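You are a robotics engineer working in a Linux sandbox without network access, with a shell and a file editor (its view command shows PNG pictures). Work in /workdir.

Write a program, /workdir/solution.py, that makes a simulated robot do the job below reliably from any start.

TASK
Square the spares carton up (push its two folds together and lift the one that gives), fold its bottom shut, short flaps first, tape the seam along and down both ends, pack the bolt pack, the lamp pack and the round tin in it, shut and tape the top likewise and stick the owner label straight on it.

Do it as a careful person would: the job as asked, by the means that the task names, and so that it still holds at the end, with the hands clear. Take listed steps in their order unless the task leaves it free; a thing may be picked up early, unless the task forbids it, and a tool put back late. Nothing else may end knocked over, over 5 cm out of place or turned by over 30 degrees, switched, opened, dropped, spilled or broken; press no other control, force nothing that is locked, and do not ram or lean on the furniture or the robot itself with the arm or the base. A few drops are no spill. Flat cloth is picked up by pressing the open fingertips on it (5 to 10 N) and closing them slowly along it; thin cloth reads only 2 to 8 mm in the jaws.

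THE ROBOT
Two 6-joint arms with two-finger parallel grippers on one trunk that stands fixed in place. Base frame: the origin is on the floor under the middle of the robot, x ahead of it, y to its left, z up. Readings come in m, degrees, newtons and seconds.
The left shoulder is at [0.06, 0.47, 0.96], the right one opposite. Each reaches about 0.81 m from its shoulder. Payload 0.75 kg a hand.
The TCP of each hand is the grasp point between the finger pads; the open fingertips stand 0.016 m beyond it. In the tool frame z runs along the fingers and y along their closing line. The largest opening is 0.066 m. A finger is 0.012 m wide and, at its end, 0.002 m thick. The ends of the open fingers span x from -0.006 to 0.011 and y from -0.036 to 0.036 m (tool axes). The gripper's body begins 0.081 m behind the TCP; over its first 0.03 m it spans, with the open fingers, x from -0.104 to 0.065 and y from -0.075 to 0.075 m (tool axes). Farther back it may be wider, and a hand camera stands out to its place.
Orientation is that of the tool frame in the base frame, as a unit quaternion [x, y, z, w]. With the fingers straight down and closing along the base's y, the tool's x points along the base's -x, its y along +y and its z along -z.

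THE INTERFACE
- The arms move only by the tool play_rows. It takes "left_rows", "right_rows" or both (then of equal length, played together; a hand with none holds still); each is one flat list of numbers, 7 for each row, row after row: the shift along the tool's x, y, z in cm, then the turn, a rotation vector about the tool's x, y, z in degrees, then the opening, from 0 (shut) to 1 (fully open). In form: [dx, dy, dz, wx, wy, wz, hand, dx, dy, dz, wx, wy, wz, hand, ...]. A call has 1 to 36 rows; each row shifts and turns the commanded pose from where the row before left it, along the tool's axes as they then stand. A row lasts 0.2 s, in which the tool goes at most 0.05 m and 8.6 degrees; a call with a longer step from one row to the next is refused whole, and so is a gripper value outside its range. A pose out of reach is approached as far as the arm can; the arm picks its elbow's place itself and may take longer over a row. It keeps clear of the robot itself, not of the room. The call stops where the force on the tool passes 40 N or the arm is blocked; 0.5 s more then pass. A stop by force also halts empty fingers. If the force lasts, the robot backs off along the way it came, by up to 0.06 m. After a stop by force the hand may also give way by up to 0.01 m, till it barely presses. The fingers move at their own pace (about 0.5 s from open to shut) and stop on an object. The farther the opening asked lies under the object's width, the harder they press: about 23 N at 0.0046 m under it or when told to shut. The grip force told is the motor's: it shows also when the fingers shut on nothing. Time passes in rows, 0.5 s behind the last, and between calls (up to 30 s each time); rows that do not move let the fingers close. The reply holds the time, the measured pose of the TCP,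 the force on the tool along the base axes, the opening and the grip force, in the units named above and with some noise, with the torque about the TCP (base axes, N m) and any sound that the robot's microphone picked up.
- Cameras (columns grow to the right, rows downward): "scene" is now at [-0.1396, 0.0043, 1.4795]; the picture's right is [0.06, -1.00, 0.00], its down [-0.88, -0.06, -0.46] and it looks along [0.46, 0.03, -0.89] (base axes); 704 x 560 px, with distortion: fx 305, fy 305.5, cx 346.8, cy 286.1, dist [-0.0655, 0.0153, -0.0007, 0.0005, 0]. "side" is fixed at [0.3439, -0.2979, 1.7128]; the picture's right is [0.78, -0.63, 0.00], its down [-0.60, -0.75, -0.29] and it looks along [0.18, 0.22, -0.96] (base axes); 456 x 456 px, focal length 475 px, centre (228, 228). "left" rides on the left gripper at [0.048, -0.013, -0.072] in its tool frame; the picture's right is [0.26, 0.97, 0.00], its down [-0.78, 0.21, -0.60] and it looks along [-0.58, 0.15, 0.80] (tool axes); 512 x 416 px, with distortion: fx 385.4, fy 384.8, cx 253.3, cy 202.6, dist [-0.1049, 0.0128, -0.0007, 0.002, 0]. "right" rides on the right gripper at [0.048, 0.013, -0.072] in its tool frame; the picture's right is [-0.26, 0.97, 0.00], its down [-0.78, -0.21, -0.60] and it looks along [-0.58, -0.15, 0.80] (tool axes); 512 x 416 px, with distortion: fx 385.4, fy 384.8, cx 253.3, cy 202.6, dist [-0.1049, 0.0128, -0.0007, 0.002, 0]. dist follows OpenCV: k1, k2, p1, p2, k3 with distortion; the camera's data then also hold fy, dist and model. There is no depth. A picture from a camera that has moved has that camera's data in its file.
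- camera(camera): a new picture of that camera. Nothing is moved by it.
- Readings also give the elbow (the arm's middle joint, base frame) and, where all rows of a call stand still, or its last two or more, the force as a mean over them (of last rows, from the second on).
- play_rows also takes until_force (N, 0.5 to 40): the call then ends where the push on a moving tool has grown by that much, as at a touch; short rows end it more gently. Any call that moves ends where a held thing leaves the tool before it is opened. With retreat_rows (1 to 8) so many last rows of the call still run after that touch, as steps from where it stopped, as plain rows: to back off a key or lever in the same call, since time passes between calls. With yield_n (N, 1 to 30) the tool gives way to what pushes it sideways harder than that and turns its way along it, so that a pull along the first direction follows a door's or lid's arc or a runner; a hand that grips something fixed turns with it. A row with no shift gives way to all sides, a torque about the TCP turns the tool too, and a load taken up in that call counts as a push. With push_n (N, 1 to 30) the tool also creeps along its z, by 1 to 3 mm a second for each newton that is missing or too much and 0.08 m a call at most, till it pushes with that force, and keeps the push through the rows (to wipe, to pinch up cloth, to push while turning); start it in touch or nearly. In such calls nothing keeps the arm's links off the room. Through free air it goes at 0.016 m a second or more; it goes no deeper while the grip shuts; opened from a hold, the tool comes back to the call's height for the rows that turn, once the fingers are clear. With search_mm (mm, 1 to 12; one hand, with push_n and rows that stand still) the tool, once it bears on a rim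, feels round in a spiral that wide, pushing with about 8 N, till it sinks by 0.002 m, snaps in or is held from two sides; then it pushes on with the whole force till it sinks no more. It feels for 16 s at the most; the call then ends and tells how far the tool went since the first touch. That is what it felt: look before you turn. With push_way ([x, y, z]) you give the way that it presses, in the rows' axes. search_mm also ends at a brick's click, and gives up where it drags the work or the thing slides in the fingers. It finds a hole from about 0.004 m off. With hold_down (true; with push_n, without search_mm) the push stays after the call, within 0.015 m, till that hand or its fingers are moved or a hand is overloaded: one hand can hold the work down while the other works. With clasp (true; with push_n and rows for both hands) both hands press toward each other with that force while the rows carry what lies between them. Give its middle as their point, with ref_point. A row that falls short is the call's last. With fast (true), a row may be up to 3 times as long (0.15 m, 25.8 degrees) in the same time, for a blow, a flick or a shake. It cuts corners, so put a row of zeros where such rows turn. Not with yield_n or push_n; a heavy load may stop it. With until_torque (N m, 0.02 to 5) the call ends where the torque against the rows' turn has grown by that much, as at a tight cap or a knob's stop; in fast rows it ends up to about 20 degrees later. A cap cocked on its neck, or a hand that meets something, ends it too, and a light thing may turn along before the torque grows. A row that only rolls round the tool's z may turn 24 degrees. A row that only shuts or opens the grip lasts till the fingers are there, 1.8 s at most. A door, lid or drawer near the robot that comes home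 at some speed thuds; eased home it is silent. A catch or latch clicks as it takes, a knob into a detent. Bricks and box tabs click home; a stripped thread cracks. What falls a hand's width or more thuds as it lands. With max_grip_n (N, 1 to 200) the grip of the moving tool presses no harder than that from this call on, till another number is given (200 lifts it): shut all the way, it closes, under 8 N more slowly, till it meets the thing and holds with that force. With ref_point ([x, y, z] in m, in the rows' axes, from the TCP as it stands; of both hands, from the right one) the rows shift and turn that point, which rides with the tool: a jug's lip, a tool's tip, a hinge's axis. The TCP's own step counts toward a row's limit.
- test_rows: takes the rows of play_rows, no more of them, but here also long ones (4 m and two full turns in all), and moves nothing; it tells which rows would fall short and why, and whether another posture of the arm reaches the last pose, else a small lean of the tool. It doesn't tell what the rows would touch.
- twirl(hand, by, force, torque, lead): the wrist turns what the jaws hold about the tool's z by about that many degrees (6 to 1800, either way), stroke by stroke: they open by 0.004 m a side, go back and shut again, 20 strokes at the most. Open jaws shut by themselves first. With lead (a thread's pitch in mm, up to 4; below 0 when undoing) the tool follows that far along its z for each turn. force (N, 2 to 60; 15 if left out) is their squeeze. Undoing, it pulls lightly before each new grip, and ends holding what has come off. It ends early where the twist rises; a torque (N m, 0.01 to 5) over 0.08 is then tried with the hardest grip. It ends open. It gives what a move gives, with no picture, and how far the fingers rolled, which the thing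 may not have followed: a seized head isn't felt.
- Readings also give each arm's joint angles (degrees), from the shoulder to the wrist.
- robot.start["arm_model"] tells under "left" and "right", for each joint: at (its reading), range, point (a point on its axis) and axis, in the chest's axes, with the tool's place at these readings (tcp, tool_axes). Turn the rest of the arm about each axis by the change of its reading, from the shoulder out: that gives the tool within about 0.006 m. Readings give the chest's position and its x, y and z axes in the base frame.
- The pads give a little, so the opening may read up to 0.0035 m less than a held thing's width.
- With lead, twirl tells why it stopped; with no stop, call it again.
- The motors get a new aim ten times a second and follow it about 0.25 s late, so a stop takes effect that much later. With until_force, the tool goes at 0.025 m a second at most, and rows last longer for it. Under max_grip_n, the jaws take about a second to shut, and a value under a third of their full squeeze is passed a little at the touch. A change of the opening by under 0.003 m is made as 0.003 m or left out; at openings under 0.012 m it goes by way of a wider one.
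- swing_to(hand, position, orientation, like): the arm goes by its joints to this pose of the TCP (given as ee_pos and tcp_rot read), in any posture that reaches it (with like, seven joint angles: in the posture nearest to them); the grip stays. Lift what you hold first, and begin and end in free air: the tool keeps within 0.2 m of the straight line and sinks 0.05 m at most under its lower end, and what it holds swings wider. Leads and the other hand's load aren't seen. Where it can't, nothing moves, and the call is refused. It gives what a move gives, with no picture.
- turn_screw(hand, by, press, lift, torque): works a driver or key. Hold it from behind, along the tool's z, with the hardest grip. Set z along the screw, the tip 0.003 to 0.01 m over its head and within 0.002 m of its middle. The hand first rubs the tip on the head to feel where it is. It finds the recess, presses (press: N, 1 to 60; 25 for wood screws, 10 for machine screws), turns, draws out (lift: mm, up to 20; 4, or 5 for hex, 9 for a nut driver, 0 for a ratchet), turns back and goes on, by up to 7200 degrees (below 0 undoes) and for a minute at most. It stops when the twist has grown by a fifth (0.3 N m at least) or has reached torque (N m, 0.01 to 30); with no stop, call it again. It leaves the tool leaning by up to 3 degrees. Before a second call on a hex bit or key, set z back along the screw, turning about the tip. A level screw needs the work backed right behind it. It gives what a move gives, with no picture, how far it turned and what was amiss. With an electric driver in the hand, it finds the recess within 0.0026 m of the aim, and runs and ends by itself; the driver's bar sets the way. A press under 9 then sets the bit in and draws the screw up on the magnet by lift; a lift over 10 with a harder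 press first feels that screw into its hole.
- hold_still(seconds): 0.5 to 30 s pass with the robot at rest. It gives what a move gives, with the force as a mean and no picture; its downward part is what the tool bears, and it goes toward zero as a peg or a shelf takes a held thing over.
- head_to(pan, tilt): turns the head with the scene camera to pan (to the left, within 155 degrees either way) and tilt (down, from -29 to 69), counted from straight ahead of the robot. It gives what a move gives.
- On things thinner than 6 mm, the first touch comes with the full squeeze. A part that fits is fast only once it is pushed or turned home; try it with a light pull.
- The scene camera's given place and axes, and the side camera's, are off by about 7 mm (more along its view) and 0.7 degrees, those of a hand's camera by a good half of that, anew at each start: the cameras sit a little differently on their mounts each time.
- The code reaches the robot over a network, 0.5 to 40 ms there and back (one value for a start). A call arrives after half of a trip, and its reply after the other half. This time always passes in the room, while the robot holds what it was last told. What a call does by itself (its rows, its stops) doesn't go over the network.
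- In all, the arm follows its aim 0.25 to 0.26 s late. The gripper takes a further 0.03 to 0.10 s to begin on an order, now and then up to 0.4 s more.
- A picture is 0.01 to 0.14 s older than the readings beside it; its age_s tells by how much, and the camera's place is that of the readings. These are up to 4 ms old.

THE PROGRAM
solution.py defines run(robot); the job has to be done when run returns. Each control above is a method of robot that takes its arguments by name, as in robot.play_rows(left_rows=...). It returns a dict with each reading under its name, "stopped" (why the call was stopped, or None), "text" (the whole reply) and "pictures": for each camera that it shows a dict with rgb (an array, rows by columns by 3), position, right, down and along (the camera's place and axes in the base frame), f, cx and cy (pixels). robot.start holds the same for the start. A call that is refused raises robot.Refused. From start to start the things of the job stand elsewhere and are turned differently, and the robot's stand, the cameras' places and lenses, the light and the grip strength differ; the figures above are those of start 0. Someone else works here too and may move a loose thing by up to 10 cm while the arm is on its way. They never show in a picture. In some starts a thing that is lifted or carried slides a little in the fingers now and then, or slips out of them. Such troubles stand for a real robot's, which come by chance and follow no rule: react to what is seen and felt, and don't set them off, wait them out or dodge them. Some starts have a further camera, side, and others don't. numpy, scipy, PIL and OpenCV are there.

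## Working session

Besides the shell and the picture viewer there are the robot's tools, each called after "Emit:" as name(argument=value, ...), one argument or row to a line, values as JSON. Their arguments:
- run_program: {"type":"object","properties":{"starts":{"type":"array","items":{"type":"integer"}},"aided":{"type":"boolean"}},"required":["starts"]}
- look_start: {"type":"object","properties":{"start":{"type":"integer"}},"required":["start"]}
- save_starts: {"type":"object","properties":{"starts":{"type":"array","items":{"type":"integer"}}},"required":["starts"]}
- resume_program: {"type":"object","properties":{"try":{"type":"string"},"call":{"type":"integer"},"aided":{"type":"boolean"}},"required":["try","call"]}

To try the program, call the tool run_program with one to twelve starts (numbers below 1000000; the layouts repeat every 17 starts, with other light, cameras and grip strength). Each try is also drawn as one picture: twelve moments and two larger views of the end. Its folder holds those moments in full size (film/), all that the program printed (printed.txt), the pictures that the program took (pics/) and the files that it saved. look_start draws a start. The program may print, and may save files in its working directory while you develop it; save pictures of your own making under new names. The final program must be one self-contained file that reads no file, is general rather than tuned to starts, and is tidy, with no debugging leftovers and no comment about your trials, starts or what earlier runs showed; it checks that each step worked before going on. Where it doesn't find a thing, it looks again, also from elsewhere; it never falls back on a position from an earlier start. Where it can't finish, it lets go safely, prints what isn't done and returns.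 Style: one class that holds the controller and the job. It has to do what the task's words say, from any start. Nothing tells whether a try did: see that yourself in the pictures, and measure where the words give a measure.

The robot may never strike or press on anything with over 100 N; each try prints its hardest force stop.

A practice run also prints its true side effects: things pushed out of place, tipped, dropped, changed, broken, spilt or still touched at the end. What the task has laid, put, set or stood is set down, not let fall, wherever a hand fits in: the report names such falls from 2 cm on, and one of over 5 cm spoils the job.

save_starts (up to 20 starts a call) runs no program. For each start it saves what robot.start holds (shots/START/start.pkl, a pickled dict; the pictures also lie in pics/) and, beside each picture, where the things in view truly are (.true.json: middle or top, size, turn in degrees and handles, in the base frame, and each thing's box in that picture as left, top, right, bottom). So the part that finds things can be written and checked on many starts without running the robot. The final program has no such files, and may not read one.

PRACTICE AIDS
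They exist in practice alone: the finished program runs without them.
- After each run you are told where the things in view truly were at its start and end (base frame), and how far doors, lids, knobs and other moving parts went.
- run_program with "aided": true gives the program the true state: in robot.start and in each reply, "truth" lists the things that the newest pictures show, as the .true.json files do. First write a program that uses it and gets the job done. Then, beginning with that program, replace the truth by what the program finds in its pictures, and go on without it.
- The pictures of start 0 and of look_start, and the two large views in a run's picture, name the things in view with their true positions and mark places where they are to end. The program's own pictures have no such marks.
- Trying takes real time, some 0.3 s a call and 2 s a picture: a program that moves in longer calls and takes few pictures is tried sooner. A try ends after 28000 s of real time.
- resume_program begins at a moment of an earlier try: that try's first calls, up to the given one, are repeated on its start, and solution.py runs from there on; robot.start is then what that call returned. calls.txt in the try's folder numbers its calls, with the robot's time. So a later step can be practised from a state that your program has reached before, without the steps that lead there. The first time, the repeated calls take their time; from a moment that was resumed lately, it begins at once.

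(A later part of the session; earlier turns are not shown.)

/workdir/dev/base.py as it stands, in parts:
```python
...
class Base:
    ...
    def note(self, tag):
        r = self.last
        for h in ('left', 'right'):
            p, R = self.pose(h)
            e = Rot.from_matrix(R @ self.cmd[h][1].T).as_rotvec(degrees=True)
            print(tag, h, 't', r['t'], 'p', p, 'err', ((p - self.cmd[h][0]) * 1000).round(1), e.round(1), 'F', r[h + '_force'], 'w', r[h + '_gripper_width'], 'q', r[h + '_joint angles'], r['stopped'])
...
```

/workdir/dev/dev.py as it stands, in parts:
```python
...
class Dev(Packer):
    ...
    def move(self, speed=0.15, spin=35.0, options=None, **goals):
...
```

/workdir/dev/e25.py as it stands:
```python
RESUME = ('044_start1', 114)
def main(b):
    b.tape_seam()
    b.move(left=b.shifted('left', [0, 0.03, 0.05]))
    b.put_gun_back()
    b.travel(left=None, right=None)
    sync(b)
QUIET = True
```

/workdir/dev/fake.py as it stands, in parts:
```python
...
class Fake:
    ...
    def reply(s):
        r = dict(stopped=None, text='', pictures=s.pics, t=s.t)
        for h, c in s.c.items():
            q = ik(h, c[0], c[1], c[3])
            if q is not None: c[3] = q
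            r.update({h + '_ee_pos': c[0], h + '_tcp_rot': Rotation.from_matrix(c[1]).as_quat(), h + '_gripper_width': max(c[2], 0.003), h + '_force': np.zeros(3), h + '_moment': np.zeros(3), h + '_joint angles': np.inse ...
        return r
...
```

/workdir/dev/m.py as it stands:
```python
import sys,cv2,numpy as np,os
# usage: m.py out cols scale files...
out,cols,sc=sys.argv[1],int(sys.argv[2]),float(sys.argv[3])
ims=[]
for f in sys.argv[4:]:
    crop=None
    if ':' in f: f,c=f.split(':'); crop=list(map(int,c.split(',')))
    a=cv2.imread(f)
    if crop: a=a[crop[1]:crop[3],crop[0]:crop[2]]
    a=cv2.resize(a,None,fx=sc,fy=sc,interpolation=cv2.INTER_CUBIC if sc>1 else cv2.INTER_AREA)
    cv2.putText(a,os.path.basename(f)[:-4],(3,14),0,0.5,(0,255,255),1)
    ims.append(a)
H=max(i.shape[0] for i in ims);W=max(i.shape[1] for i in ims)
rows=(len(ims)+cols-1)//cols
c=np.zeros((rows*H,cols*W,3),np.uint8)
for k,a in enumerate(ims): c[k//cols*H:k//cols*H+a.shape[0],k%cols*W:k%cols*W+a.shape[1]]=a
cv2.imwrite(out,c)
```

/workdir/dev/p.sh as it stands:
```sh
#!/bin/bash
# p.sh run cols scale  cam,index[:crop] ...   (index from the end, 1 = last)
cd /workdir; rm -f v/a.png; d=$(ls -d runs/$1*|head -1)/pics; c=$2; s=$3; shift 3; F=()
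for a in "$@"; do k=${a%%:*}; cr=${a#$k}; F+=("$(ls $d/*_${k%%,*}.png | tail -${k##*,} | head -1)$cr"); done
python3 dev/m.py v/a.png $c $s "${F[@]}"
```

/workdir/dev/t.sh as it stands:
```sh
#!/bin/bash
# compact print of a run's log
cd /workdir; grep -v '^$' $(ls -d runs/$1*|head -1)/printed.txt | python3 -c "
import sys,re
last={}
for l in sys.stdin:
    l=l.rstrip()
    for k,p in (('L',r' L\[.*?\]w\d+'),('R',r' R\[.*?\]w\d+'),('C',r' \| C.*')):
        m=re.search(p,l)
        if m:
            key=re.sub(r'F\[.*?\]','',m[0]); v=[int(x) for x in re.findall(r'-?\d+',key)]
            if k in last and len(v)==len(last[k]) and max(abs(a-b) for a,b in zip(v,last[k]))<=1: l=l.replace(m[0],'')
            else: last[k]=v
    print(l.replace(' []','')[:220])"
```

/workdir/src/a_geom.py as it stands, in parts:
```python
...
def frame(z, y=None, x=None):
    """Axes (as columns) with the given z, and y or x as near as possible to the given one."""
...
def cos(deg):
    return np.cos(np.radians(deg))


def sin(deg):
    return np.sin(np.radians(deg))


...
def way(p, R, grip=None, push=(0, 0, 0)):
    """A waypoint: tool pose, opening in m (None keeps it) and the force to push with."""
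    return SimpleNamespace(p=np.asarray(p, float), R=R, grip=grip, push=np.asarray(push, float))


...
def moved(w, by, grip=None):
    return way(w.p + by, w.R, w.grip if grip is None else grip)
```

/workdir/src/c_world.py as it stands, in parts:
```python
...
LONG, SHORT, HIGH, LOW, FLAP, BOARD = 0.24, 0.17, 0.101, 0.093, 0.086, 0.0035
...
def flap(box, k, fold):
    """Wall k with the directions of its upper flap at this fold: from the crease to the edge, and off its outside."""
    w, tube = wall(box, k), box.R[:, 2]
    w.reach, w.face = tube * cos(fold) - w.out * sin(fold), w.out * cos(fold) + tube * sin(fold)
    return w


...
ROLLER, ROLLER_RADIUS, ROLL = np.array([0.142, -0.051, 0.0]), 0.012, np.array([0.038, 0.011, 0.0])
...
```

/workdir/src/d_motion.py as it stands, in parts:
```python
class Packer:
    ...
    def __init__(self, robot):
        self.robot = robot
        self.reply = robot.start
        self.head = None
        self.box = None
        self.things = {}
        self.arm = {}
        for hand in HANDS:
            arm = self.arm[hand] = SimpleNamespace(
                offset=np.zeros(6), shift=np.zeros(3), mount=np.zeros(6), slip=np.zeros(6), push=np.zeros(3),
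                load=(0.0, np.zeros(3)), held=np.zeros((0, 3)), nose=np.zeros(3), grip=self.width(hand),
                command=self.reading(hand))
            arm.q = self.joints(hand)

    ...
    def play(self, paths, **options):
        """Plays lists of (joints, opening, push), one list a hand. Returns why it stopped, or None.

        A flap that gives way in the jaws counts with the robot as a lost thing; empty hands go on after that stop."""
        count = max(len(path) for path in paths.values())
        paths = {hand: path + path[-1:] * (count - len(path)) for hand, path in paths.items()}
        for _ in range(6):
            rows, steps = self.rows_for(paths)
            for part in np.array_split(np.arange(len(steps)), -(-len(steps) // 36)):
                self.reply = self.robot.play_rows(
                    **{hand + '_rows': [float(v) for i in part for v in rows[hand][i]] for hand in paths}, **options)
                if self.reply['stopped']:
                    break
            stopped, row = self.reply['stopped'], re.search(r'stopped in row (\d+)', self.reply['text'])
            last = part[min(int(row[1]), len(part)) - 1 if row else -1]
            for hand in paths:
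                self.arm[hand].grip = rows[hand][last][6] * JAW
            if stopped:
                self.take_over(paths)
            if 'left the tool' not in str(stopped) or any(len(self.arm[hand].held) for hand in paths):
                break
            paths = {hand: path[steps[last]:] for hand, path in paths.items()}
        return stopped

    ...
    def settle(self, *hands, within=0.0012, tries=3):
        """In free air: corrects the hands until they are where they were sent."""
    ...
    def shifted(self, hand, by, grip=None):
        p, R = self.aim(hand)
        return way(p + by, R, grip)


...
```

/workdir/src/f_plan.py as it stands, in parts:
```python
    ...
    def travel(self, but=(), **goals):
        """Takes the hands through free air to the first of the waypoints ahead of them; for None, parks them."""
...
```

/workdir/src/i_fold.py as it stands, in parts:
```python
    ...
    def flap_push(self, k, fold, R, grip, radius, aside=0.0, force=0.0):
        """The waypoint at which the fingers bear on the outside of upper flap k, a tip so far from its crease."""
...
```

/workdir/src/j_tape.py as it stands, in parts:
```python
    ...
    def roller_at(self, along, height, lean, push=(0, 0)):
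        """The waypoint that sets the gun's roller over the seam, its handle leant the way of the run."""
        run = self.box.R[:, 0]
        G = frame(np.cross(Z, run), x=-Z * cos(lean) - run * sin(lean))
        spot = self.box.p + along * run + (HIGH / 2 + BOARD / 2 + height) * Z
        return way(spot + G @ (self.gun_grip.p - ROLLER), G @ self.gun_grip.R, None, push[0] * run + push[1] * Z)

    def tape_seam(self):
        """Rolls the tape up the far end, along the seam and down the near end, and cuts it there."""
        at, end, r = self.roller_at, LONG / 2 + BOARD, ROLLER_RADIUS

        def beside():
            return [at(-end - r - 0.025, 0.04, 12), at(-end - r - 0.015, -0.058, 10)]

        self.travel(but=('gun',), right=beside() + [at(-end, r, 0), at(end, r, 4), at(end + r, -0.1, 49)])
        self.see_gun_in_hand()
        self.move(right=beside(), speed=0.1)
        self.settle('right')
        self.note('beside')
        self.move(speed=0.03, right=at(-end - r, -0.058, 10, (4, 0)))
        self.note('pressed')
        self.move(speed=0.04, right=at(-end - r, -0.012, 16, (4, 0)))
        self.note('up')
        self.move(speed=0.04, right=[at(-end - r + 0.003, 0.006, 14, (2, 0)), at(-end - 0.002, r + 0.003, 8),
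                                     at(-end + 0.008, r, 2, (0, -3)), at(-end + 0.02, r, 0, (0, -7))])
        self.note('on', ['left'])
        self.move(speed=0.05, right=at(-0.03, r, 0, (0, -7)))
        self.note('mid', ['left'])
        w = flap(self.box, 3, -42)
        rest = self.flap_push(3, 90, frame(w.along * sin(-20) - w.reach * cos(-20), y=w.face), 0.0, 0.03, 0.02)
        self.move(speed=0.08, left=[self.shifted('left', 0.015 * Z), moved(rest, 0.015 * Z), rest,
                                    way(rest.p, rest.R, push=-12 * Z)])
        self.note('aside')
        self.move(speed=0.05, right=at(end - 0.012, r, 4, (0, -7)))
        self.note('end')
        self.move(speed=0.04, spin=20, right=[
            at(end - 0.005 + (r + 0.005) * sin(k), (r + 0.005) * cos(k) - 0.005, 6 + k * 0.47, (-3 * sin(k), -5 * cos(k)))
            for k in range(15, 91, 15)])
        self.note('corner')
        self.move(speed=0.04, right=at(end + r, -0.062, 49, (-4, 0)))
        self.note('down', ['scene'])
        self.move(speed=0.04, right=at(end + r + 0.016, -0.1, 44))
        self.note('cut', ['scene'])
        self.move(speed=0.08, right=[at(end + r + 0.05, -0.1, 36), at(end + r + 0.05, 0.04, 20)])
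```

```bash
cd /workdir && bash dev/t.sh 050 && bash dev/p.sh 050 2 1.5 right,1 scene,1:230,150,430,380
```

```text
#143 over L[457 21 923]e[1 0 0]F[0 1 23]w0 R[265 31 1100]e[2 -1 -1]F[1 -2 -2]w22 | C[451 -50 856] h156 r-0 t0 s90 bb90 fb90 ft6 lb97 rb90
    roller [138, 7, 8] grip [-49, -14, 0] pitch,twist [-0.4, -1.4] lean 31 M [-0.15, -0.05, -0.33] w 0.0218 33.3
#144 free R[185 68 1031]e[1 0 1]F[0 -8 -3]w22
    roller [143, 4, -2] grip [-48, -14, 0] pitch,twist [0.4, -1.2] lean 61 M [-0.18, 0.06, -0.37] w 0.0218 32.9
   #145 heard: rip
#145 press 2 R[191 65 1028]e[2 -1 2]F[-2 3 0]w22
    roller [133, 3, -2] grip [-48, -14, 0] pitch,twist [0.6, -0.8] lean 62 M [-0.2, -0.1, -0.4] w 0.0218 33.1
#146 press 3 R[191 64 1022]e[2 -1 1]F[-3 1 0]w22
    roller [134, 6, -9] grip [-48, -15, 0] pitch,twist [0.1, -1.1] lean 61 M [-0.18, 0.12, -0.77] w 0.0218 33.0
#147 press 4 R[191 64 1018]e[2 -1 1]F[-4 3 0]w22
    roller [135, 4, -14] grip [-48, -14, 0] pitch,twist [0.5, -1.6] lean 61 M [-0.27, -0.02, -0.78] w 0.0218 33.2
   #148 heard: rip
#148 press 5 R[192 64 1012]e[3 -1 1]F[-4 4 0]w22
    roller [135, 4, -20] grip [-48, -14, 0] pitch,twist [0.5, -1.9] lean 61 M [-0.24, -0.01, -0.79] w 0.0218 33.0
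#149 press 6 R[195 63 1007]e[6 -2 1]F[-5 3 2]w22
    roller [135, 6, -30] grip [-48, -15, 0] pitch,twist [-0.0, -4.3] lean 59 M [-0.26, -0.06, -0.9] w 0.0224 33.2
   #150 heard: rip
#150 press 8 R[203 61 1002]e[13 -5 1]F[-5 4 0]w24
    roller [135, 10, -45] grip [-50, -14, -1] pitch,twist [-0.5, -8.7] lean 55 M [-0.26, 0.11, -1.01] w 0.0237 33.1
#151 press 10 R[210 58 996]e[21 -7 0]F[-6 3 0]w25
    roller [134, 12, -59] grip [-50, -15, 0] pitch,twist [-0.8, -12.5] lean 52 M [-0.24, 0.07, -1.09] w 0.025 32.1
#152 press 12 R[215 56 990]e[26 -9 -1]F[-6 4 0]w26
    roller [134, 15, -69] grip [-51, -15, -1] pitch,twist [-1.7, -15.5] lean 50 M [-0.21, 0.14, -1.29] w 0.0259 32.5
#153 press 14 R[222 53 985]e[33 -12 -2]F[-7 4 1]w28
    roller [136, 20, -83] grip [-51, -14, 0] pitch,twist [-3.0, -19.3] lean 47 M [-0.24, -0.02, -1.44] w 0.0275 33.3
#155 down R[221 54 981]e[32 -11 1]F[-3 3 1]w28
    roller [137, 18, -85] grip [-51, -14, -1] pitch,twist [-2.9, -19.4] lean 47 M [-0.15, 0.0, -0.4] w 0.0275 33.0
#156 cut R[236 47 1008]e[25 -9 4]F[-4 10 -7]w27
    roller [144, 16, -74] grip [-52, -14, -1] pitch,twist [-3.0, -18.7] lean 39 M [0.2, 0.07, -0.5] w 0.0272 33.6
#157 cut R[252 38 1028]e[22 -8 7]F[-3 11 -5]w27
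    roller [148, 14, -65] grip [-52, -14, 0] pitch,twist [-3.5, -18.5] lean 31 M [0.18, 0.12, -0.51] w 0.0272 32.6
#158 cut R[266 31 1040]e[20 -8 9]F[-5 10 -3]w27
    roller [151, 13, -58] grip [-52, -14, 0] pitch,twist [-3.6, -18.4] lean 26 M [0.13, 0.13, -0.6] w 0.0272 33.1
#159 c4 R[232 45 1043]e[0 -1 1]F[0 0 -10]w23
    roller [193, 5, -61] grip [-55, -14, 0] pitch,twist [-0.2, -6.7] lean 24 M [0.09, 0.14, -0.09] w 0.023 32.7
   #160 heard: snap
#161 c5 R[306 12 1199]e[1 0 1]F[2 1 -7]w22
    roller [199, 0, 93] grip [-57, -14, 0] pitch,twist [0.8, -1.0] lean -1 M [-0.1, 0.1, -0.08] w 0.0218 32.8
```

View /workdir/v/a.png

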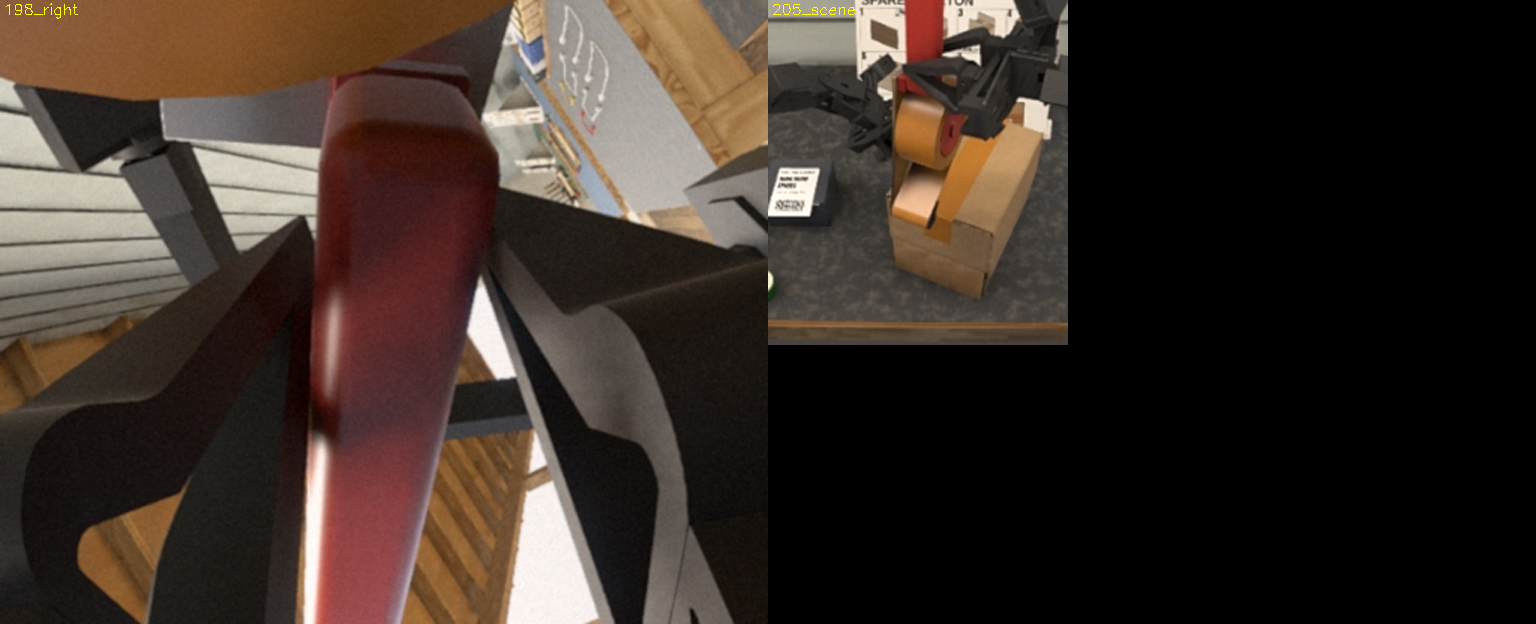

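```bash
cd /workdir && python3 - <<'E'
s=open('src/j_tape.py').read()
a=s.index("        self.note('beside')")
s=s[:a]+'''        self.note('beside')
        self.move(speed=0.035, right=[at(-end - r, -0.058, 10, (4, 0)), at(-end - r, -0.012, 15, (4, 0)),
                                      at(-end - r, 0.003, 12, (2.5, 0))])
        self.note('up')
        self.move(speed=0.04, spin=20, right=[at(-end - r + 0.004, r + 0.008, 4, (0, 1)), at(-end + 0.005, r + 0.007, -8)])
        self.note('over')
        self.move(speed=0.03, right=[at(-end + 0.006, r, -10, (0, -4)), at(-end + 0.02, r, -12, (0.5, -7))])
        self.note('on')
        self.move(speed=0.05, right=at(-0.035, r, -12, (0.5, -7)))
        self.note('mid')
        w = flap(self.box, 3, -42)
        rest = self.flap_push(3, 90, frame(w.along * sin(-20) - w.reach * cos(-20), y=w.face), 0.0, 0.03, 0.02)
        self.move(speed=0.08, left=[self.shifted('left', 0.015 * Z), moved(rest, 0.015 * Z), rest,
                                    way(rest.p, rest.R, push=-12 * Z)])
        self.note('aside')
        self.move(speed=0.05, right=[at(end - 0.03, r, 6, (0.5, -7)), at(end - 0.006, r, 15, (0, -4))])
        self.note('end')
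        self.move(speed=0.04, spin=25, right=[at(end + r, r, 35), at(end + r + 0.005, 0.002, 55)])
        self.note('corner')
        self.move(speed=0.03, right=[at(end + r, 0.0, 55, (-2.5, 0)), at(end + r, -0.012, 55, (-4, 0)),
                                     at(end + r, -0.056, 55, (-4, 0))])
        self.note('down')
        self.move(speed=0.03, spin=15, right=at(end + r, -0.06, 45, (-4, 0)))
        self.note('cut')
        self.move(speed=0.03, spin=15, right=at(end + r + 0.001, -0.06, 40, (-4, 0)))
        self.note('cut')
        self.move(speed=0.03, spin=15, right=at(end + r + 0.003, -0.06, 35, (-4, 0)))
        self.note('cut')
        self.move(speed=0.08, right=[at(end + r + 0.04, -0.06, 33), at(end + r + 0.05, 0.04, 20)])
'''
open('src/j_tape.py','w').write(s)
E
./mk dev/e25.py && timeout 200 python3 dev/fake.py
```

```text
116 in hand, 120 beside, 121 up, 122 over, 123 on, 124 mid, 125 aside, 126 end, 127 corner, 128 down, 129 cut, 130 cut, 131 cut, chose right room 0.0150 cost 0.0014
139 sync, 
robot time 70 cpu 3
least room between the arms [(125, 0.002)] palm {}
```

Emit:
resume_program(
  try="044_start1",
  call=114,
  aided=true,
)

```text
start 1: the program ran to its end; ended at 254 s after 25 calls; force stops 0; side effects: none; picture: runs/051_start1/film.png
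truly, at the start (base frame, m): spares carton middle [0.445, 0.05, 0.722], turned -90.0 degrees; bolt pack middle [0.424, 0.384, 0.737], turned -80.0 degrees; spares carton inside top [0.4, 0.05, 0.808], turned -90.0 degrees; lamp pack middle [0.333, -0.32, 0.74], turned -93.0 degrees; round tin middle [0.318, 0.305, 0.735], turned -167.0 degrees; owner label middle [0.485, 0.265, 0.795], turned -90.0 degrees; spares carton back bottom flap middle [0.351, -0.12, 0.732], turned to 0.0 degrees (shut 90.0, open 0.0); label feeder middle [0.511, 0.265, 0.757], turned -90.0 degrees; spares carton left bottom flap middle [0.355, 0.085, 0.729], turned to 0.0 degrees (shut 90.0, open 0.0); spares carton left wall middle [0.445, 0.085, 0.729], turned to 2.0 degrees (shut 90.0, open 0.0); spares carton front bottom flap middle [0.351, 0.05, 0.722], turned to 0.0 degrees (shut 90.0, open 0.0); spares carton back wall middle [0.445, -0.12, 0.732], turned to 178.0 degrees (shut 90.0, open 0.0); spares carton left top flap middle [0.535, 0.085, 0.729], turned to 0.0 degrees (shut 90.0, open 0.0); spares carton front top flap middle [0.539, 0.05, 0.722], turned to 0.0 degrees (shut 90.0, open 0.0); spares carton back top flap middle [0.539, -0.12, 0.732], turned to 0.0 degrees (shut 90.0, open 0.0)
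truly, at the end (base frame, m): spares carton middle [0.289, -0.043, 0.856], turned -21.0 degrees; bolt pack middle [0.424, 0.384, 0.737], turned -80.0 degrees; spares carton inside top [0.319, 0.038, 0.901], turned -21.0 degrees; lamp pack middle [0.333, -0.32, 0.74], turned -93.0 degrees; round tin middle [0.318, 0.305, 0.735], turned -167.0 degrees; owner label middle [0.485, 0.265, 0.795], turned -90.0 degrees; red tape gun middle [0.53, -0.382, 0.749], turned -1.0 degrees; spares carton back bottom flap middle [0.335, 0.079, 0.907], turned to 90.0 degrees (shut 90.0, open 0.0); label feeder middle [0.511, 0.265, 0.757], turned -90.0 degrees; spares carton left bottom flap middle [0.245, 0.066, 0.898], turned to 96.7 degrees (shut 90.0, open 0.0); spares carton left wall middle [0.205, 0.081, 0.856], turned to 89.8 degrees (shut 90.0, open 0.0)
truly, parts that move: spares carton back bottom flap turns from 90 (shut) to 0 (open) degrees: 0 at the start, 0 to 90.3 on the way, 90 at the end; spares carton left bottom flap turns from 90 (shut) to 0 (open) degrees: 0 at the start, 0 to 96.8 on the way, 96.7 at the end; spares carton left wall turns from 90 (shut) to 0 (open) degrees: 2 at the start, 2 to 89.9 on the way, 89.8 at the end; spares carton front bottom flap turns from 90 (shut) to 0 (open) degrees: 0 at the start, 0 to 90.3 on the way, 90 at the end; spares carton back wall turns from 90 (shut) to 0 (open) degrees: 178 at the start, 90.1 to 178 on the way, 90.2 at the end; spares carton left top flap turns from 90 (shut) to 0 (open) degrees: 0 at the start, -1.3 to 0 on the way, -0.8 at the end; spares carton front top flap turns from 90 (shut) to 0 (open) degrees: 0 at the start, 0 to 6.6 on the way, 0.2 at the end; spares carton back top flap turns from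 90 (shut) to 0 (open) degrees: 0 at the start, 0 to 0 on the way, 0 at the end
```

```bash
cd /workdir && bash dev/t.sh 051 | sed 's/ M \[.*//' && bash dev/p.sh 051 2 2 scene,1:200,150,480,380 side,1:100,100,380,330
```

```text
#117 in hand L[411 -36 927]e[2 0 1]F[0 1 26]w55 R[593 -111 1149]e[1 0 3]F[1 0 0]w22 | C[451 -51 856] h156 r-0 t0 s90 bb90 fb90 ft6 lb97 rb90
    roller [-158, -27, 48] grip [-48, -14, 4] pitch,twist [5.7, 0.1] lean 12
#119 beside R[589 -118 1044]e[-1 0 0]F[-4 -2 -1]w22
    roller [-153, 0, -58] grip [-48, -15, 4] pitch,twist [0.2, 0.6] lean 11
   #120 heard: rip
#120 up R[565 -104 1107]e[-5 5 2]F[-10 -5 -4]w22
    roller [-131, -6, 4] grip [-49, -14, 3] pitch,twist [0.8, 1.6] lean 12
#121 over R[614 -130 1109]e[0 0 -1]F[-12 -4 -5]w22
    roller [-121, 0, 16] grip [-49, -13, 4] pitch,twist [0.2, 0.9] lean -7
   #122 heard: rip
#122 on R[621 -141 1098]e[9 -13 -1]F[16 2 4]w22
    roller [-126, 6, 6] grip [-49, -14, 4] pitch,twist [0.0, 1.0] lean -9
#123 mid R[567 -125 1111]e[17 -25 12]F[16 -1 9]w26
    roller [-128, 11, 6] grip [-51, -14, 3] pitch,twist [0.5, 15.9] lean 8
#124 aside L[457 23 919]e[1 2 -5]F[6 -2 20]w0 R[542 -95 1091]e[-8 5 -7]F[0 1 -2]w22 | C[321 29 857] h157 r0 t0 s90 bb90 fb90 lb97 rb90
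    roller [-30, 1, -6] grip [-57, -14, 3] pitch,twist [1.1, -0.1] lean -10
   #125 heard: snap
#125 end R[328 0 1112]e[-3 -1 -1]F[3 5 2]w26 | C[320 29 856] h157 r-0 t0 s90 bb90 fb90 ft2 lb97 rb90
    roller [62, -5, 13] grip [-59, -14, 0] pitch,twist [3.0, 15.2] lean 31
#126 corner R[200 60 1058]e[0 0 8]F[0 -8 1]w22
    roller [122, 1, 13] grip [-60, -14, -2] pitch,twist [0.9, 1.6] lean 58
#127 down R[217 58 1009]e[14 -1 18]F[-2 4 9]w25 | C[320 29 856] h157 r0 t0 s90 bb90 fb90 lb97 rb90
    roller [77, -1, 12] grip [-56, -14, -1] pitch,twist [0.2, 14.1] lean 74
#128 cut R[241 45 1034]e[13 -3 25]F[0 8 2]w26
    roller [65, 0, 13] grip [-55, -14, -1] pitch,twist [-0.6, 15.4] lean 66
#129 cut R[252 39 1045]e[12 -3 27]F[-1 5 5]w26
    roller [60, -3, 13] grip [-55, -14, -1] pitch,twist [0.0, 16.5] lean 63
#130 cut R[263 33 1055]e[11 -4 29]F[-1 4 6]w26
    roller [57, -3, 12] grip [-55, -14, -1] pitch,twist [-0.2, 17.3] lean 59
chose right room 0.0150 cost 0.0012
#139 sync | C[319 38 856] h159 r-0 t0 s90 bb90 lb97
```

View /workdir/v/a.png

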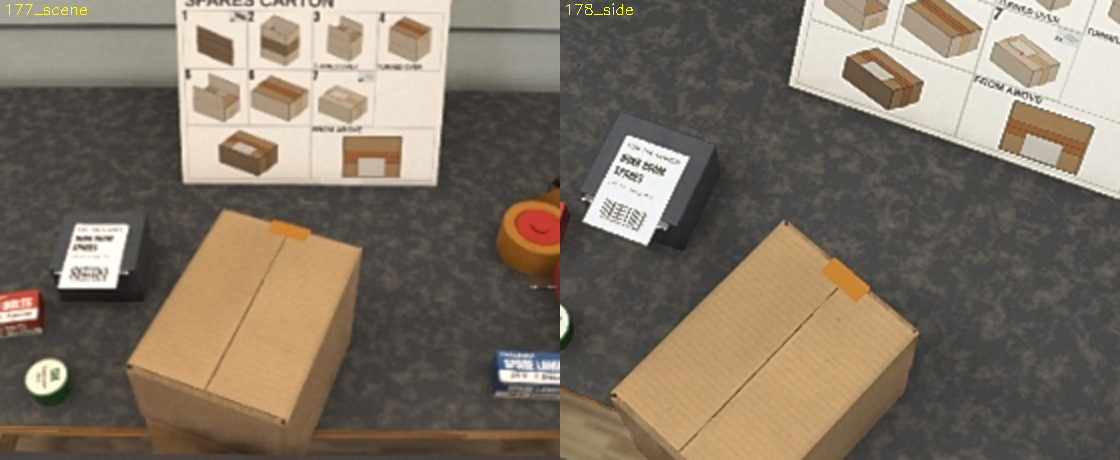

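```bash
cd /workdir && python3 - <<'E'
s=open('src/j_tape.py').read()
a=s.index("        self.move(speed=0.04, spin=20, right=[at(-end - r + 0.004"); z=s.index("        self.move(speed=0.05, right=at(-0.035")
s=s[:a]+'''        self.move(speed=0.04, spin=20, right=[at(-end - r + 0.006, r + 0.01, 4, (0, 1)), at(-end + 0.015, r + 0.008, -10),
                                              at(-end + 0.02, r, -12, (0.5, -6))])
        self.note('on')
'''+s[z:]
open('src/j_tape.py','w').write(s)
E
./mk dev/e25.py && timeout 200 python3 dev/fake.py
```

```text
116 in hand, 120 beside, 121 up, 122 on, 123 mid, 124 aside, 125 end, 126 corner, 127 down, 128 cut, 129 cut, 130 cut, chose right room 0.0150 cost 0.0014
138 sync, 
robot time 69 cpu 3
least room between the arms [(124, 0.002)] palm {}
```

Emit:
resume_program(
  try="044_start1",
  call=114,
  aided=true,
)

```text
start 1: the program ran to its end; ended at 254 s after 24 calls; force stops 0; side effects: none; picture: runs/052_start1/film.png
truly, at the start (base frame, m): spares carton middle [0.445, 0.05, 0.722], turned -90.0 degrees; bolt pack middle [0.424, 0.384, 0.737], turned -80.0 degrees; spares carton inside top [0.4, 0.05, 0.808], turned -90.0 degrees; lamp pack middle [0.333, -0.32, 0.74], turned -93.0 degrees; round tin middle [0.318, 0.305, 0.735], turned -167.0 degrees; owner label middle [0.485, 0.265, 0.795], turned -90.0 degrees; spares carton back bottom flap middle [0.351, -0.12, 0.732], turned to 0.0 degrees (shut 90.0, open 0.0); label feeder middle [0.511, 0.265, 0.757], turned -90.0 degrees; spares carton left bottom flap middle [0.355, 0.085, 0.729], turned to 0.0 degrees (shut 90.0, open 0.0); spares carton left wall middle [0.445, 0.085, 0.729], turned to 2.0 degrees (shut 90.0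, open 0.0); spares carton front bottom flap middle [0.351, 0.05, 0.722], turned to 0.0 degrees (shut 90.0, open 0.0); spares carton back wall middle [0.445, -0.12, 0.732], turned to 178.0 degrees (shut 90.0, open 0.0); spares carton left top flap middle [0.535, 0.085, 0.729], turned to 0.0 degrees (shut 90.0, open 0.0); spares carton front top flap middle [0.539, 0.05, 0.722], turned to 0.0 degrees (shut 90.0, open 0.0); spares carton back top flap middle [0.539, -0.12, 0.732], turned to 0.0 degrees (shut 90.0, open 0.0)
truly, at the end (base frame, m): spares carton middle [0.416, -0.12, 0.856], turned -24.0 degrees; bolt pack middle [0.424, 0.384, 0.737], turned -80.0 degrees; spares carton inside top [0.45, -0.04, 0.901], turned -24.0 degrees; lamp pack middle [0.333, -0.32, 0.74], turned -93.0 degrees; round tin middle [0.318, 0.305, 0.735], turned -167.0 degrees; owner label middle [0.485, 0.265, 0.795], turned -90.0 degrees; red tape gun middle [0.514, -0.374, 0.749], turned -7.0 degrees; label feeder middle [0.511, 0.265, 0.757], turned -90.0 degrees; spares carton front bottom flap middle [0.433, -0.08, 0.907], turned to 90.3 degrees (shut 90.0, open 0.0)
truly, parts that move: spares carton back bottom flap turns from 90 (shut) to 0 (open) degrees: 0 at the start, 0 to 90.3 on the way, 90.3 at the end; spares carton left bottom flap turns from 90 (shut) to 0 (open) degrees: 0 at the start, 0 to 96.8 on the way, 96.7 at the end; spares carton left wall turns from 90 (shut) to 0 (open) degrees: 2 at the start, 2 to 89.9 on the way, 89.8 at the end; spares carton front bottom flap turns from 90 (shut) to 0 (open) degrees: 0 at the start, 0 to 90.3 on the way, 90.3 at the end; spares carton back wall turns from 90 (shut) to 0 (open) degrees: 178 at the start, 90.1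 to 178 on the way, 90.2 at the end; spares carton left top flap turns from 90 (shut) to 0 (open) degrees: 0 at the start, -1.3 to 0 on the way, -1.3 at the end; spares carton front top flap turns from 90 (shut) to 0 (open) degrees: 0 at the start, 0 to 6.4 on the way, 1.3 at the end; spares carton back top flap turns from 90 (shut) to 0 (open) degrees: 0 at the start, 0 to 0 on the way, 0 at the end
```

```bash
cd /workdir && bash dev/t.sh 052 | sed 's/ M \[.*//' && bash dev/p.sh 052 2 2 scene,1:200,150,480,380 side,1:100,100,380,330
```

```text
#117 in hand L[411 -36 927]e[2 0 1]F[0 1 26]w55 R[593 -111 1149]e[1 -1 2]F[1 1 0]w22 | C[451 -51 856] h156 r-0 t0 s90 bb90 fb90 ft6 lb97 rb90
    roller [-159, -29, 48] grip [-49, -14, 4] pitch,twist [6.6, 0.1] lean 13
#119 beside R[589 -117 1046]e[0 0 1]F[-2 -2 -1]w22
    roller [-152, 0, -56] grip [-48, -15, 4] pitch,twist [-0.4, 0.3] lean 10
   #120 heard: rip
#120 up R[565 -104 1107]e[-4 4 1]F[-9 -5 -5]w22
    roller [-130, -4, 4] grip [-49, -14, 4] pitch,twist [-0.1, 1.5] lean 12
   #121 heard: rip
#121 on R[614 -130 1097]e[1 -1 -3]F[3 0 8]w22
    roller [-100, 1, 11] grip [-49, -14, 4] pitch,twist [-1.0, -0.4] lean -13
   #122 heard: rip
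#122 mid R[551 -101 1099]e[1 -1 -1]F[9 2 3]w22
    roller [-35, 0, 11] grip [-50, -14, 3] pitch,twist [-0.4, -0.7] lean -12
#123 aside L[457 22 923]e[1 1 0]F[-2 2 22]w0 R[549 -99 1099]e[-1 0 -1]F[8 3 3]w22 | C[452 -49 856] h155 r-0 t0 s90 bb90 fb90 ft5 lb97 rb90
    roller [-33, 2, 10] grip [-50, -14, 3] pitch,twist [-0.8, -0.5] lean -12
   #124 heard: rip, rip, rip, rip
#124 end R[329 0 1114]e[-1 -1 -1]F[4 7 -2]w22
    roller [122, 6, 10] grip [-49, -13, 1] pitch,twist [-0.7, -0.5] lean 14
#125 corner R[198 60 1050]e[0 -1 -1]F[0 -5 -2]w22
    roller [141, 8, 1] grip [-48, -14, -1] pitch,twist [-0.6, 0.0] lean 55
#126 down R[190 69 1021]e[-13 10 29]F[-8 8 13]w23
    roller [127, 1, 5] grip [-47, -14, 0] pitch,twist [-4.8, 6.5] lean 67
#127 cut R[206 57 1044]e[-21 9 35]F[-9 10 8]w24
    roller [125, 0, 6] grip [-47, -14, 1] pitch,twist [-4.6, 9.3] lean 59
#128 cut R[220 51 1059]e[-20 9 40]F[-9 9 10]w23
    roller [126, -1, 5] grip [-46, -14, 1] pitch,twist [-5.3, 7.9] lean 52
#129 cut R[232 44 1070]e[-19 8 44]F[-9 5 11]w23
    roller [126, 0, 5] grip [-46, -14, 1] pitch,twist [-5.3, 7.0] lean 47
chose right room 0.0150 cost 0.0012
   #132 heard: snap
#138 sync fb90
```

View /workdir/v/a.png

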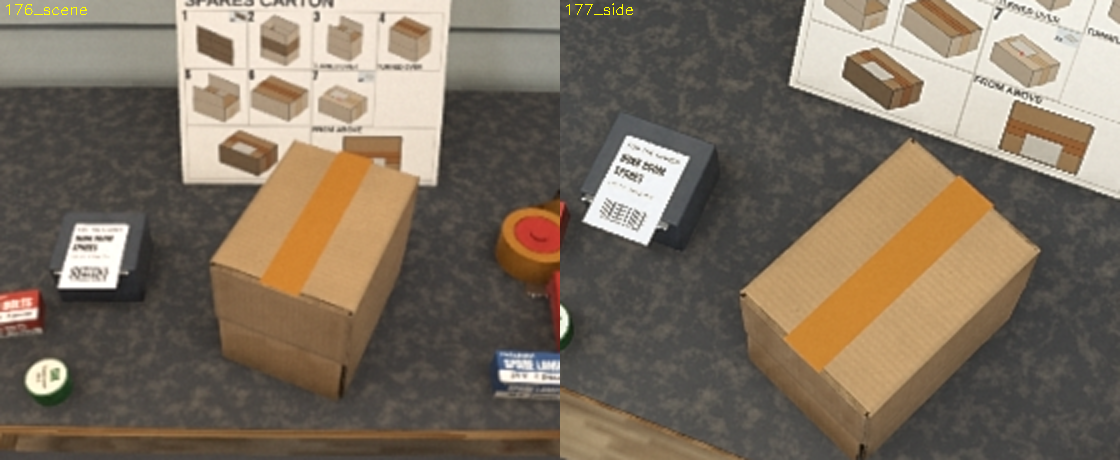

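```bash
cd /workdir && python3 - <<'E'
s=open('src/d_motion.py').read()
s=s.replace("""                if self.reply['stopped']:
                    break
            stopped, row""","""                self.sounds += ' '.join(re.findall('heard: (.*)', self.reply['text']))
                if self.reply['stopped']:
                    break
            stopped, row""")
s=s.replace("""        count = max(len(path) for path in paths.values())
        paths = {hand: path + path""","""        count, self.sounds = max(len(path) for path in paths.values()), ''
        paths = {hand: path + path""")
s=s.replace("        self.things = {}\n","        self.things = {}\n        self.sounds = ''\n")
open('src/d_motion.py','w').write(s)
s=open('src/j_tape.py').read()
a=s.index("    def tape_seam(self):")
s=s[:a]+'''    def roll(self, *stops, speed=0.04):
        """Takes the roller through stops given as for roller_at, and tells whether tape was heard to come off."""
        self.move(speed=speed, spin=22, right=[self.roller_at(*stop) for stop in stops])
        self.note(f'{np.round(stops[-1][:3], 3)}')
        return 'rip' in self.sounds

    def start_tape(self):
        """Lays the tape up the far end and onto the top, clear of the step where the long flaps end."""
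        r, far = ROLLER_RADIUS, -LONG / 2 - BOARD - ROLLER_RADIUS
        beside = [(far - 0.025, 0.04, 12), (far - 0.015, -0.058, 10)]
        self.travel(but=('gun',), right=[self.roller_at(*stop) for stop in
                                         (*beside, (far, r, -12), (-far, r, 15), (-far, -0.06, 55))])
        self.see_gun_in_hand()
        self.roll(*beside, speed=0.1)
        self.settle('right')
        self.roll((far, -0.058, 10, (4, 0)), (far, -0.014, 15, (4, 0)), (far, -0.002, 12, (2, 0)))
        self.roll((far + 0.006, r + 0.01, 4, (0, 1)), (far + 0.027, r + 0.008, -10), (far + 0.032, r, -12, (0.5, -6)))
        self.roll((-0.035, r, -12, (0.5, -7)))

    def end_tape(self):
        """Lays the tape on to the near end and down it, and cuts it with the blade."""
        r, near = ROLLER_RADIUS, LONG / 2 + BOARD + ROLLER_RADIUS
        self.roll((near - 0.042, r, 6, (0.5, -7)), (near - 0.02, r, 15, (0, -4)), speed=0.05)
        self.roll((near, r, 35), (near + 0.007, 0.002, 55), (near + 0.007, -0.009, 55))
        for height, force in ((-0.009, 2), (-0.009, 4), (-0.005, 3)):
            if self.roll((near, height, 55, (-force, 0))):
                break
        self.roll((near, -0.016, 55, (-4, 0)), (near, -0.056, 55, (-4, 0)), speed=0.03)
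        for lean in (45, 40, 35, 30):
            self.roll((near + 4e-4 * max(0, 42 - lean), -0.06, lean, (-4, 0)))
            if 'snap' in self.sounds:
                break
        self.roll((near + 0.04, -0.06, 33), (near + 0.05, 0.04, 20), speed=0.08)

    def tape_seam(self):
        """Rolls the tape up the far end, along the seam and down the near end, and cuts it there."""
        self.start_tape()
        w = flap(self.box, 3, -42)
        rest = self.flap_push(3, 90, frame(w.along * sin(-20) - w.reach * cos(-20), y=w.face), 0.0, 0.03, 0.02)
        self.move(speed=0.08, left=[self.shifted('left', 0.015 * Z), moved(rest, 0.015 * Z), rest,
                                    way(rest.p, rest.R, push=-12 * Z)])
        self.end_tape()
'''
open('src/j_tape.py','w').write(s)
E
./mk dev/e25.py && timeout 200 python3 dev/fake.py
```

```text
116 in hand, 117 [-0.151 -0.058 10.   ], 121 [-0.136 -0.002 12.   ], 122 [ -0.104   0.012 -12.   ], 123 [ -0.035   0.012 -12.   ], 125 [ 0.116  0.012 15.   ], 126 [ 0.143 -0.009 55.   ], 127 [ 0.136 -0.009 55.   ], 128 [ 0.136 -0.009 55.   ], 129 [ 0.136 -0.005 55.   ], 130 [ 0.136 -0.056 55.   ], 131 [ 0.136 -0.06  45.   ], 132 [ 0.136 -0.06  40.   ], 133 [ 0.138 -0.06  35.   ], 134 [ 0.14 -0.06 30.  ], 135 [ 0.186  0.04  20.   ], chose right room 0.0150 cost 0.0014
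142 sync, 
robot time 73 cpu 2
least room between the arms [(124, 0.002)] palm {}
```

Emit:
resume_program(
  try="044_start1",
  call=114,
  aided=true,
)

```text
start 1: the program ran to its end; ended at 256 s after 28 calls; force stops 0; side effects: none; picture: runs/053_start1/film.png
truly, at the start (base frame, m): spares carton middle [0.445, 0.05, 0.722], turned -90.0 degrees; bolt pack middle [0.424, 0.384, 0.737], turned -80.0 degrees; spares carton inside top [0.4, 0.05, 0.808], turned -90.0 degrees; lamp pack middle [0.333, -0.32, 0.74], turned -93.0 degrees; round tin middle [0.318, 0.305, 0.735], turned -167.0 degrees; owner label middle [0.485, 0.265, 0.795], turned -90.0 degrees; spares carton back bottom flap middle [0.351, -0.12, 0.732], turned to 0.0 degrees (shut 90.0, open 0.0); label feeder middle [0.511, 0.265, 0.757], turned -90.0 degrees; spares carton left bottom flap middle [0.355, 0.085, 0.729], turned to 0.0 degrees (shut 90.0, open 0.0); spares carton left wall middle [0.445, 0.085, 0.729], turned to 2.0 degrees (shut 90.0, open 0.0); spares carton front bottom flap middle [0.351, 0.05, 0.722], turned to 0.0 degrees (shut 90.0, open 0.0); spares carton back wall middle [0.445, -0.12, 0.732], turned to 178.0 degrees (shut 90.0, open 0.0); spares carton left top flap middle [0.535, 0.085, 0.729], turned to 0.0 degrees (shut 90.0, open 0.0); spares carton front top flap middle [0.539, 0.05, 0.722], turned to 0.0 degrees (shut 90.0, open 0.0); spares carton back top flap middle [0.539, -0.12, 0.732], turned to 0.0 degrees (shut 90.0, open 0.0)
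truly, at the end (base frame, m): spares carton middle [0.415, -0.119, 0.856], turned -24.0 degrees; bolt pack middle [0.424, 0.384, 0.737], turned -80.0 degrees; spares carton inside top [0.45, -0.04, 0.901], turned -24.0 degrees; lamp pack middle [0.333, -0.32, 0.74], turned -93.0 degrees; round tin middle [0.318, 0.305, 0.735], turned -167.0 degrees; owner label middle [0.485, 0.265, 0.795], turned -90.0 degrees; red tape gun middle [0.525, -0.379, 0.749], turned 2.0 degrees; label feeder middle [0.511, 0.265, 0.757], turned -90.0 degrees; spares carton front bottom flap middle [0.433, -0.08, 0.907], turned to 90.3 degrees (shut 90.0, open 0.0)
truly, parts that move: spares carton back bottom flap turns from 90 (shut) to 0 (open) degrees: 0 at the start, 0 to 90.3 on the way, 90.3 at the end; spares carton left bottom flap turns from 90 (shut) to 0 (open) degrees: 0 at the start, 0 to 96.8 on the way, 96.8 at the end; spares carton left wall turns from 90 (shut) to 0 (open) degrees: 2 at the start, 2 to 89.9 on the way, 89.8 at the end; spares carton front bottom flap turns from 90 (shut) to 0 (open) degrees: 0 at the start, 0 to 90.3 on the way, 90.3 at the end; spares carton back wall turns from 90 (shut) to 0 (open) degrees: 178 at the start, 90.1 to 178 on the way, 90.2 at the end; spares carton left top flap turns from 90 (shut) to 0 (open) degrees: 0 at the start, -1.3 to 0 on the way, -1.3 at the end; spares carton front top flap turns from 90 (shut) to 0 (open) degrees: 0 at the start, 0 to 6.4 on the way, 1.3 at the end; spares carton back top flap turns from 90 (shut) to 0 (open) degrees: 0 at the start, 0 to 0 on the way, 0 at the end
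```

```bash
cd /workdir && bash dev/t.sh 053 | sed 's/ M \[.*//' | tail -28 && bash dev/p.sh 053 2 2 scene,1:200,150,480,380 side,1:100,100,380,330
```

```text
    roller [-103, 2, 10] grip [-49, -13, 4] pitch,twist [-0.3, -0.2] lean -13
   #124 heard: rip, rip
#124 [-0.035 0.012 -12. ] R[550 -104 1099]e[0 -4 0]F[9 3 6]w22
    roller [-34, 4, 11] grip [-50, -14, 3] pitch,twist [-0.4, -1.1] lean -13
   #126 heard: rip, rip, rip, rip
#126 [0.116 0.012 15. ] L[457 22 923]e[1 1 0]F[1 -1 23]w0 R[333 -4 1114]e[0 -4 1]F[6 6 0]w22 | C[452 -49 856] h155 r-0 t0 s90 bb90 fb90 ft5 lb97 rb90
    roller [115, 7, 11] grip [-49, -13, 1] pitch,twist [-0.5, -0.5] lean 15
#127 [0.143 -0.009 55. ] R[197 61 1041]e[-1 -1 2]F[1 1 1]w22
    roller [144, 7, -7] grip [-48, -14, -1] pitch,twist [-0.3, -0.3] lean 55
#128 [0.136 -0.009 55. ] R[205 57 1042]e[1 -2 3]F[-1 11 -8]w22
    roller [134, 6, -7] grip [-49, -14, -1] pitch,twist [-0.0, -0.6] lean 55
#129 [0.136 -0.009 55. ]
    roller [134, 6, -8] grip [-49, -14, -1] pitch,twist [0.1, -1.2] lean 55
   #130 heard: rip
#130 [0.136 -0.005 55. ] R[206 57 1044]e[2 -2 1]F[-2 2 -11]w22
    roller [136, 6, -8] grip [-49, -14, -1] pitch,twist [-0.0, -2.6] lean 53
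   #131 heard: rip
#131 [0.136 -0.056 55. ] R[205 57 994]e[1 -2 2]F[-4 4 0]w22
    roller [136, 7, -56] grip [-48, -14, 0] pitch,twist [-0.5, -2.7] lean 54
#132 [0.136 -0.06 45. ] R[231 45 1012]e[3 -2 3]F[-2 12 -9]w22
    roller [134, 6, -59] grip [-49, -14, 0] pitch,twist [-0.4, -3.0] lean 44
   #133 heard: snap
#133 [0.136 -0.06 40. ] R[242 40 1021]e[1 -2 3]F[-2 10 -8]w22
    roller [135, 5, -60] grip [-50, -14, 0] pitch,twist [0.0, -3.0] lean 39
#134 [0.186 0.04 20. ] R[253 34 1144]e[0 -2 4]F[-1 0 -8]w22
    roller [195, 5, 40] grip [-51, -13, 0] pitch,twist [-0.4, -3.4] lean 17
chose right room 0.0150 cost 0.0012
#142 sync fb90
```

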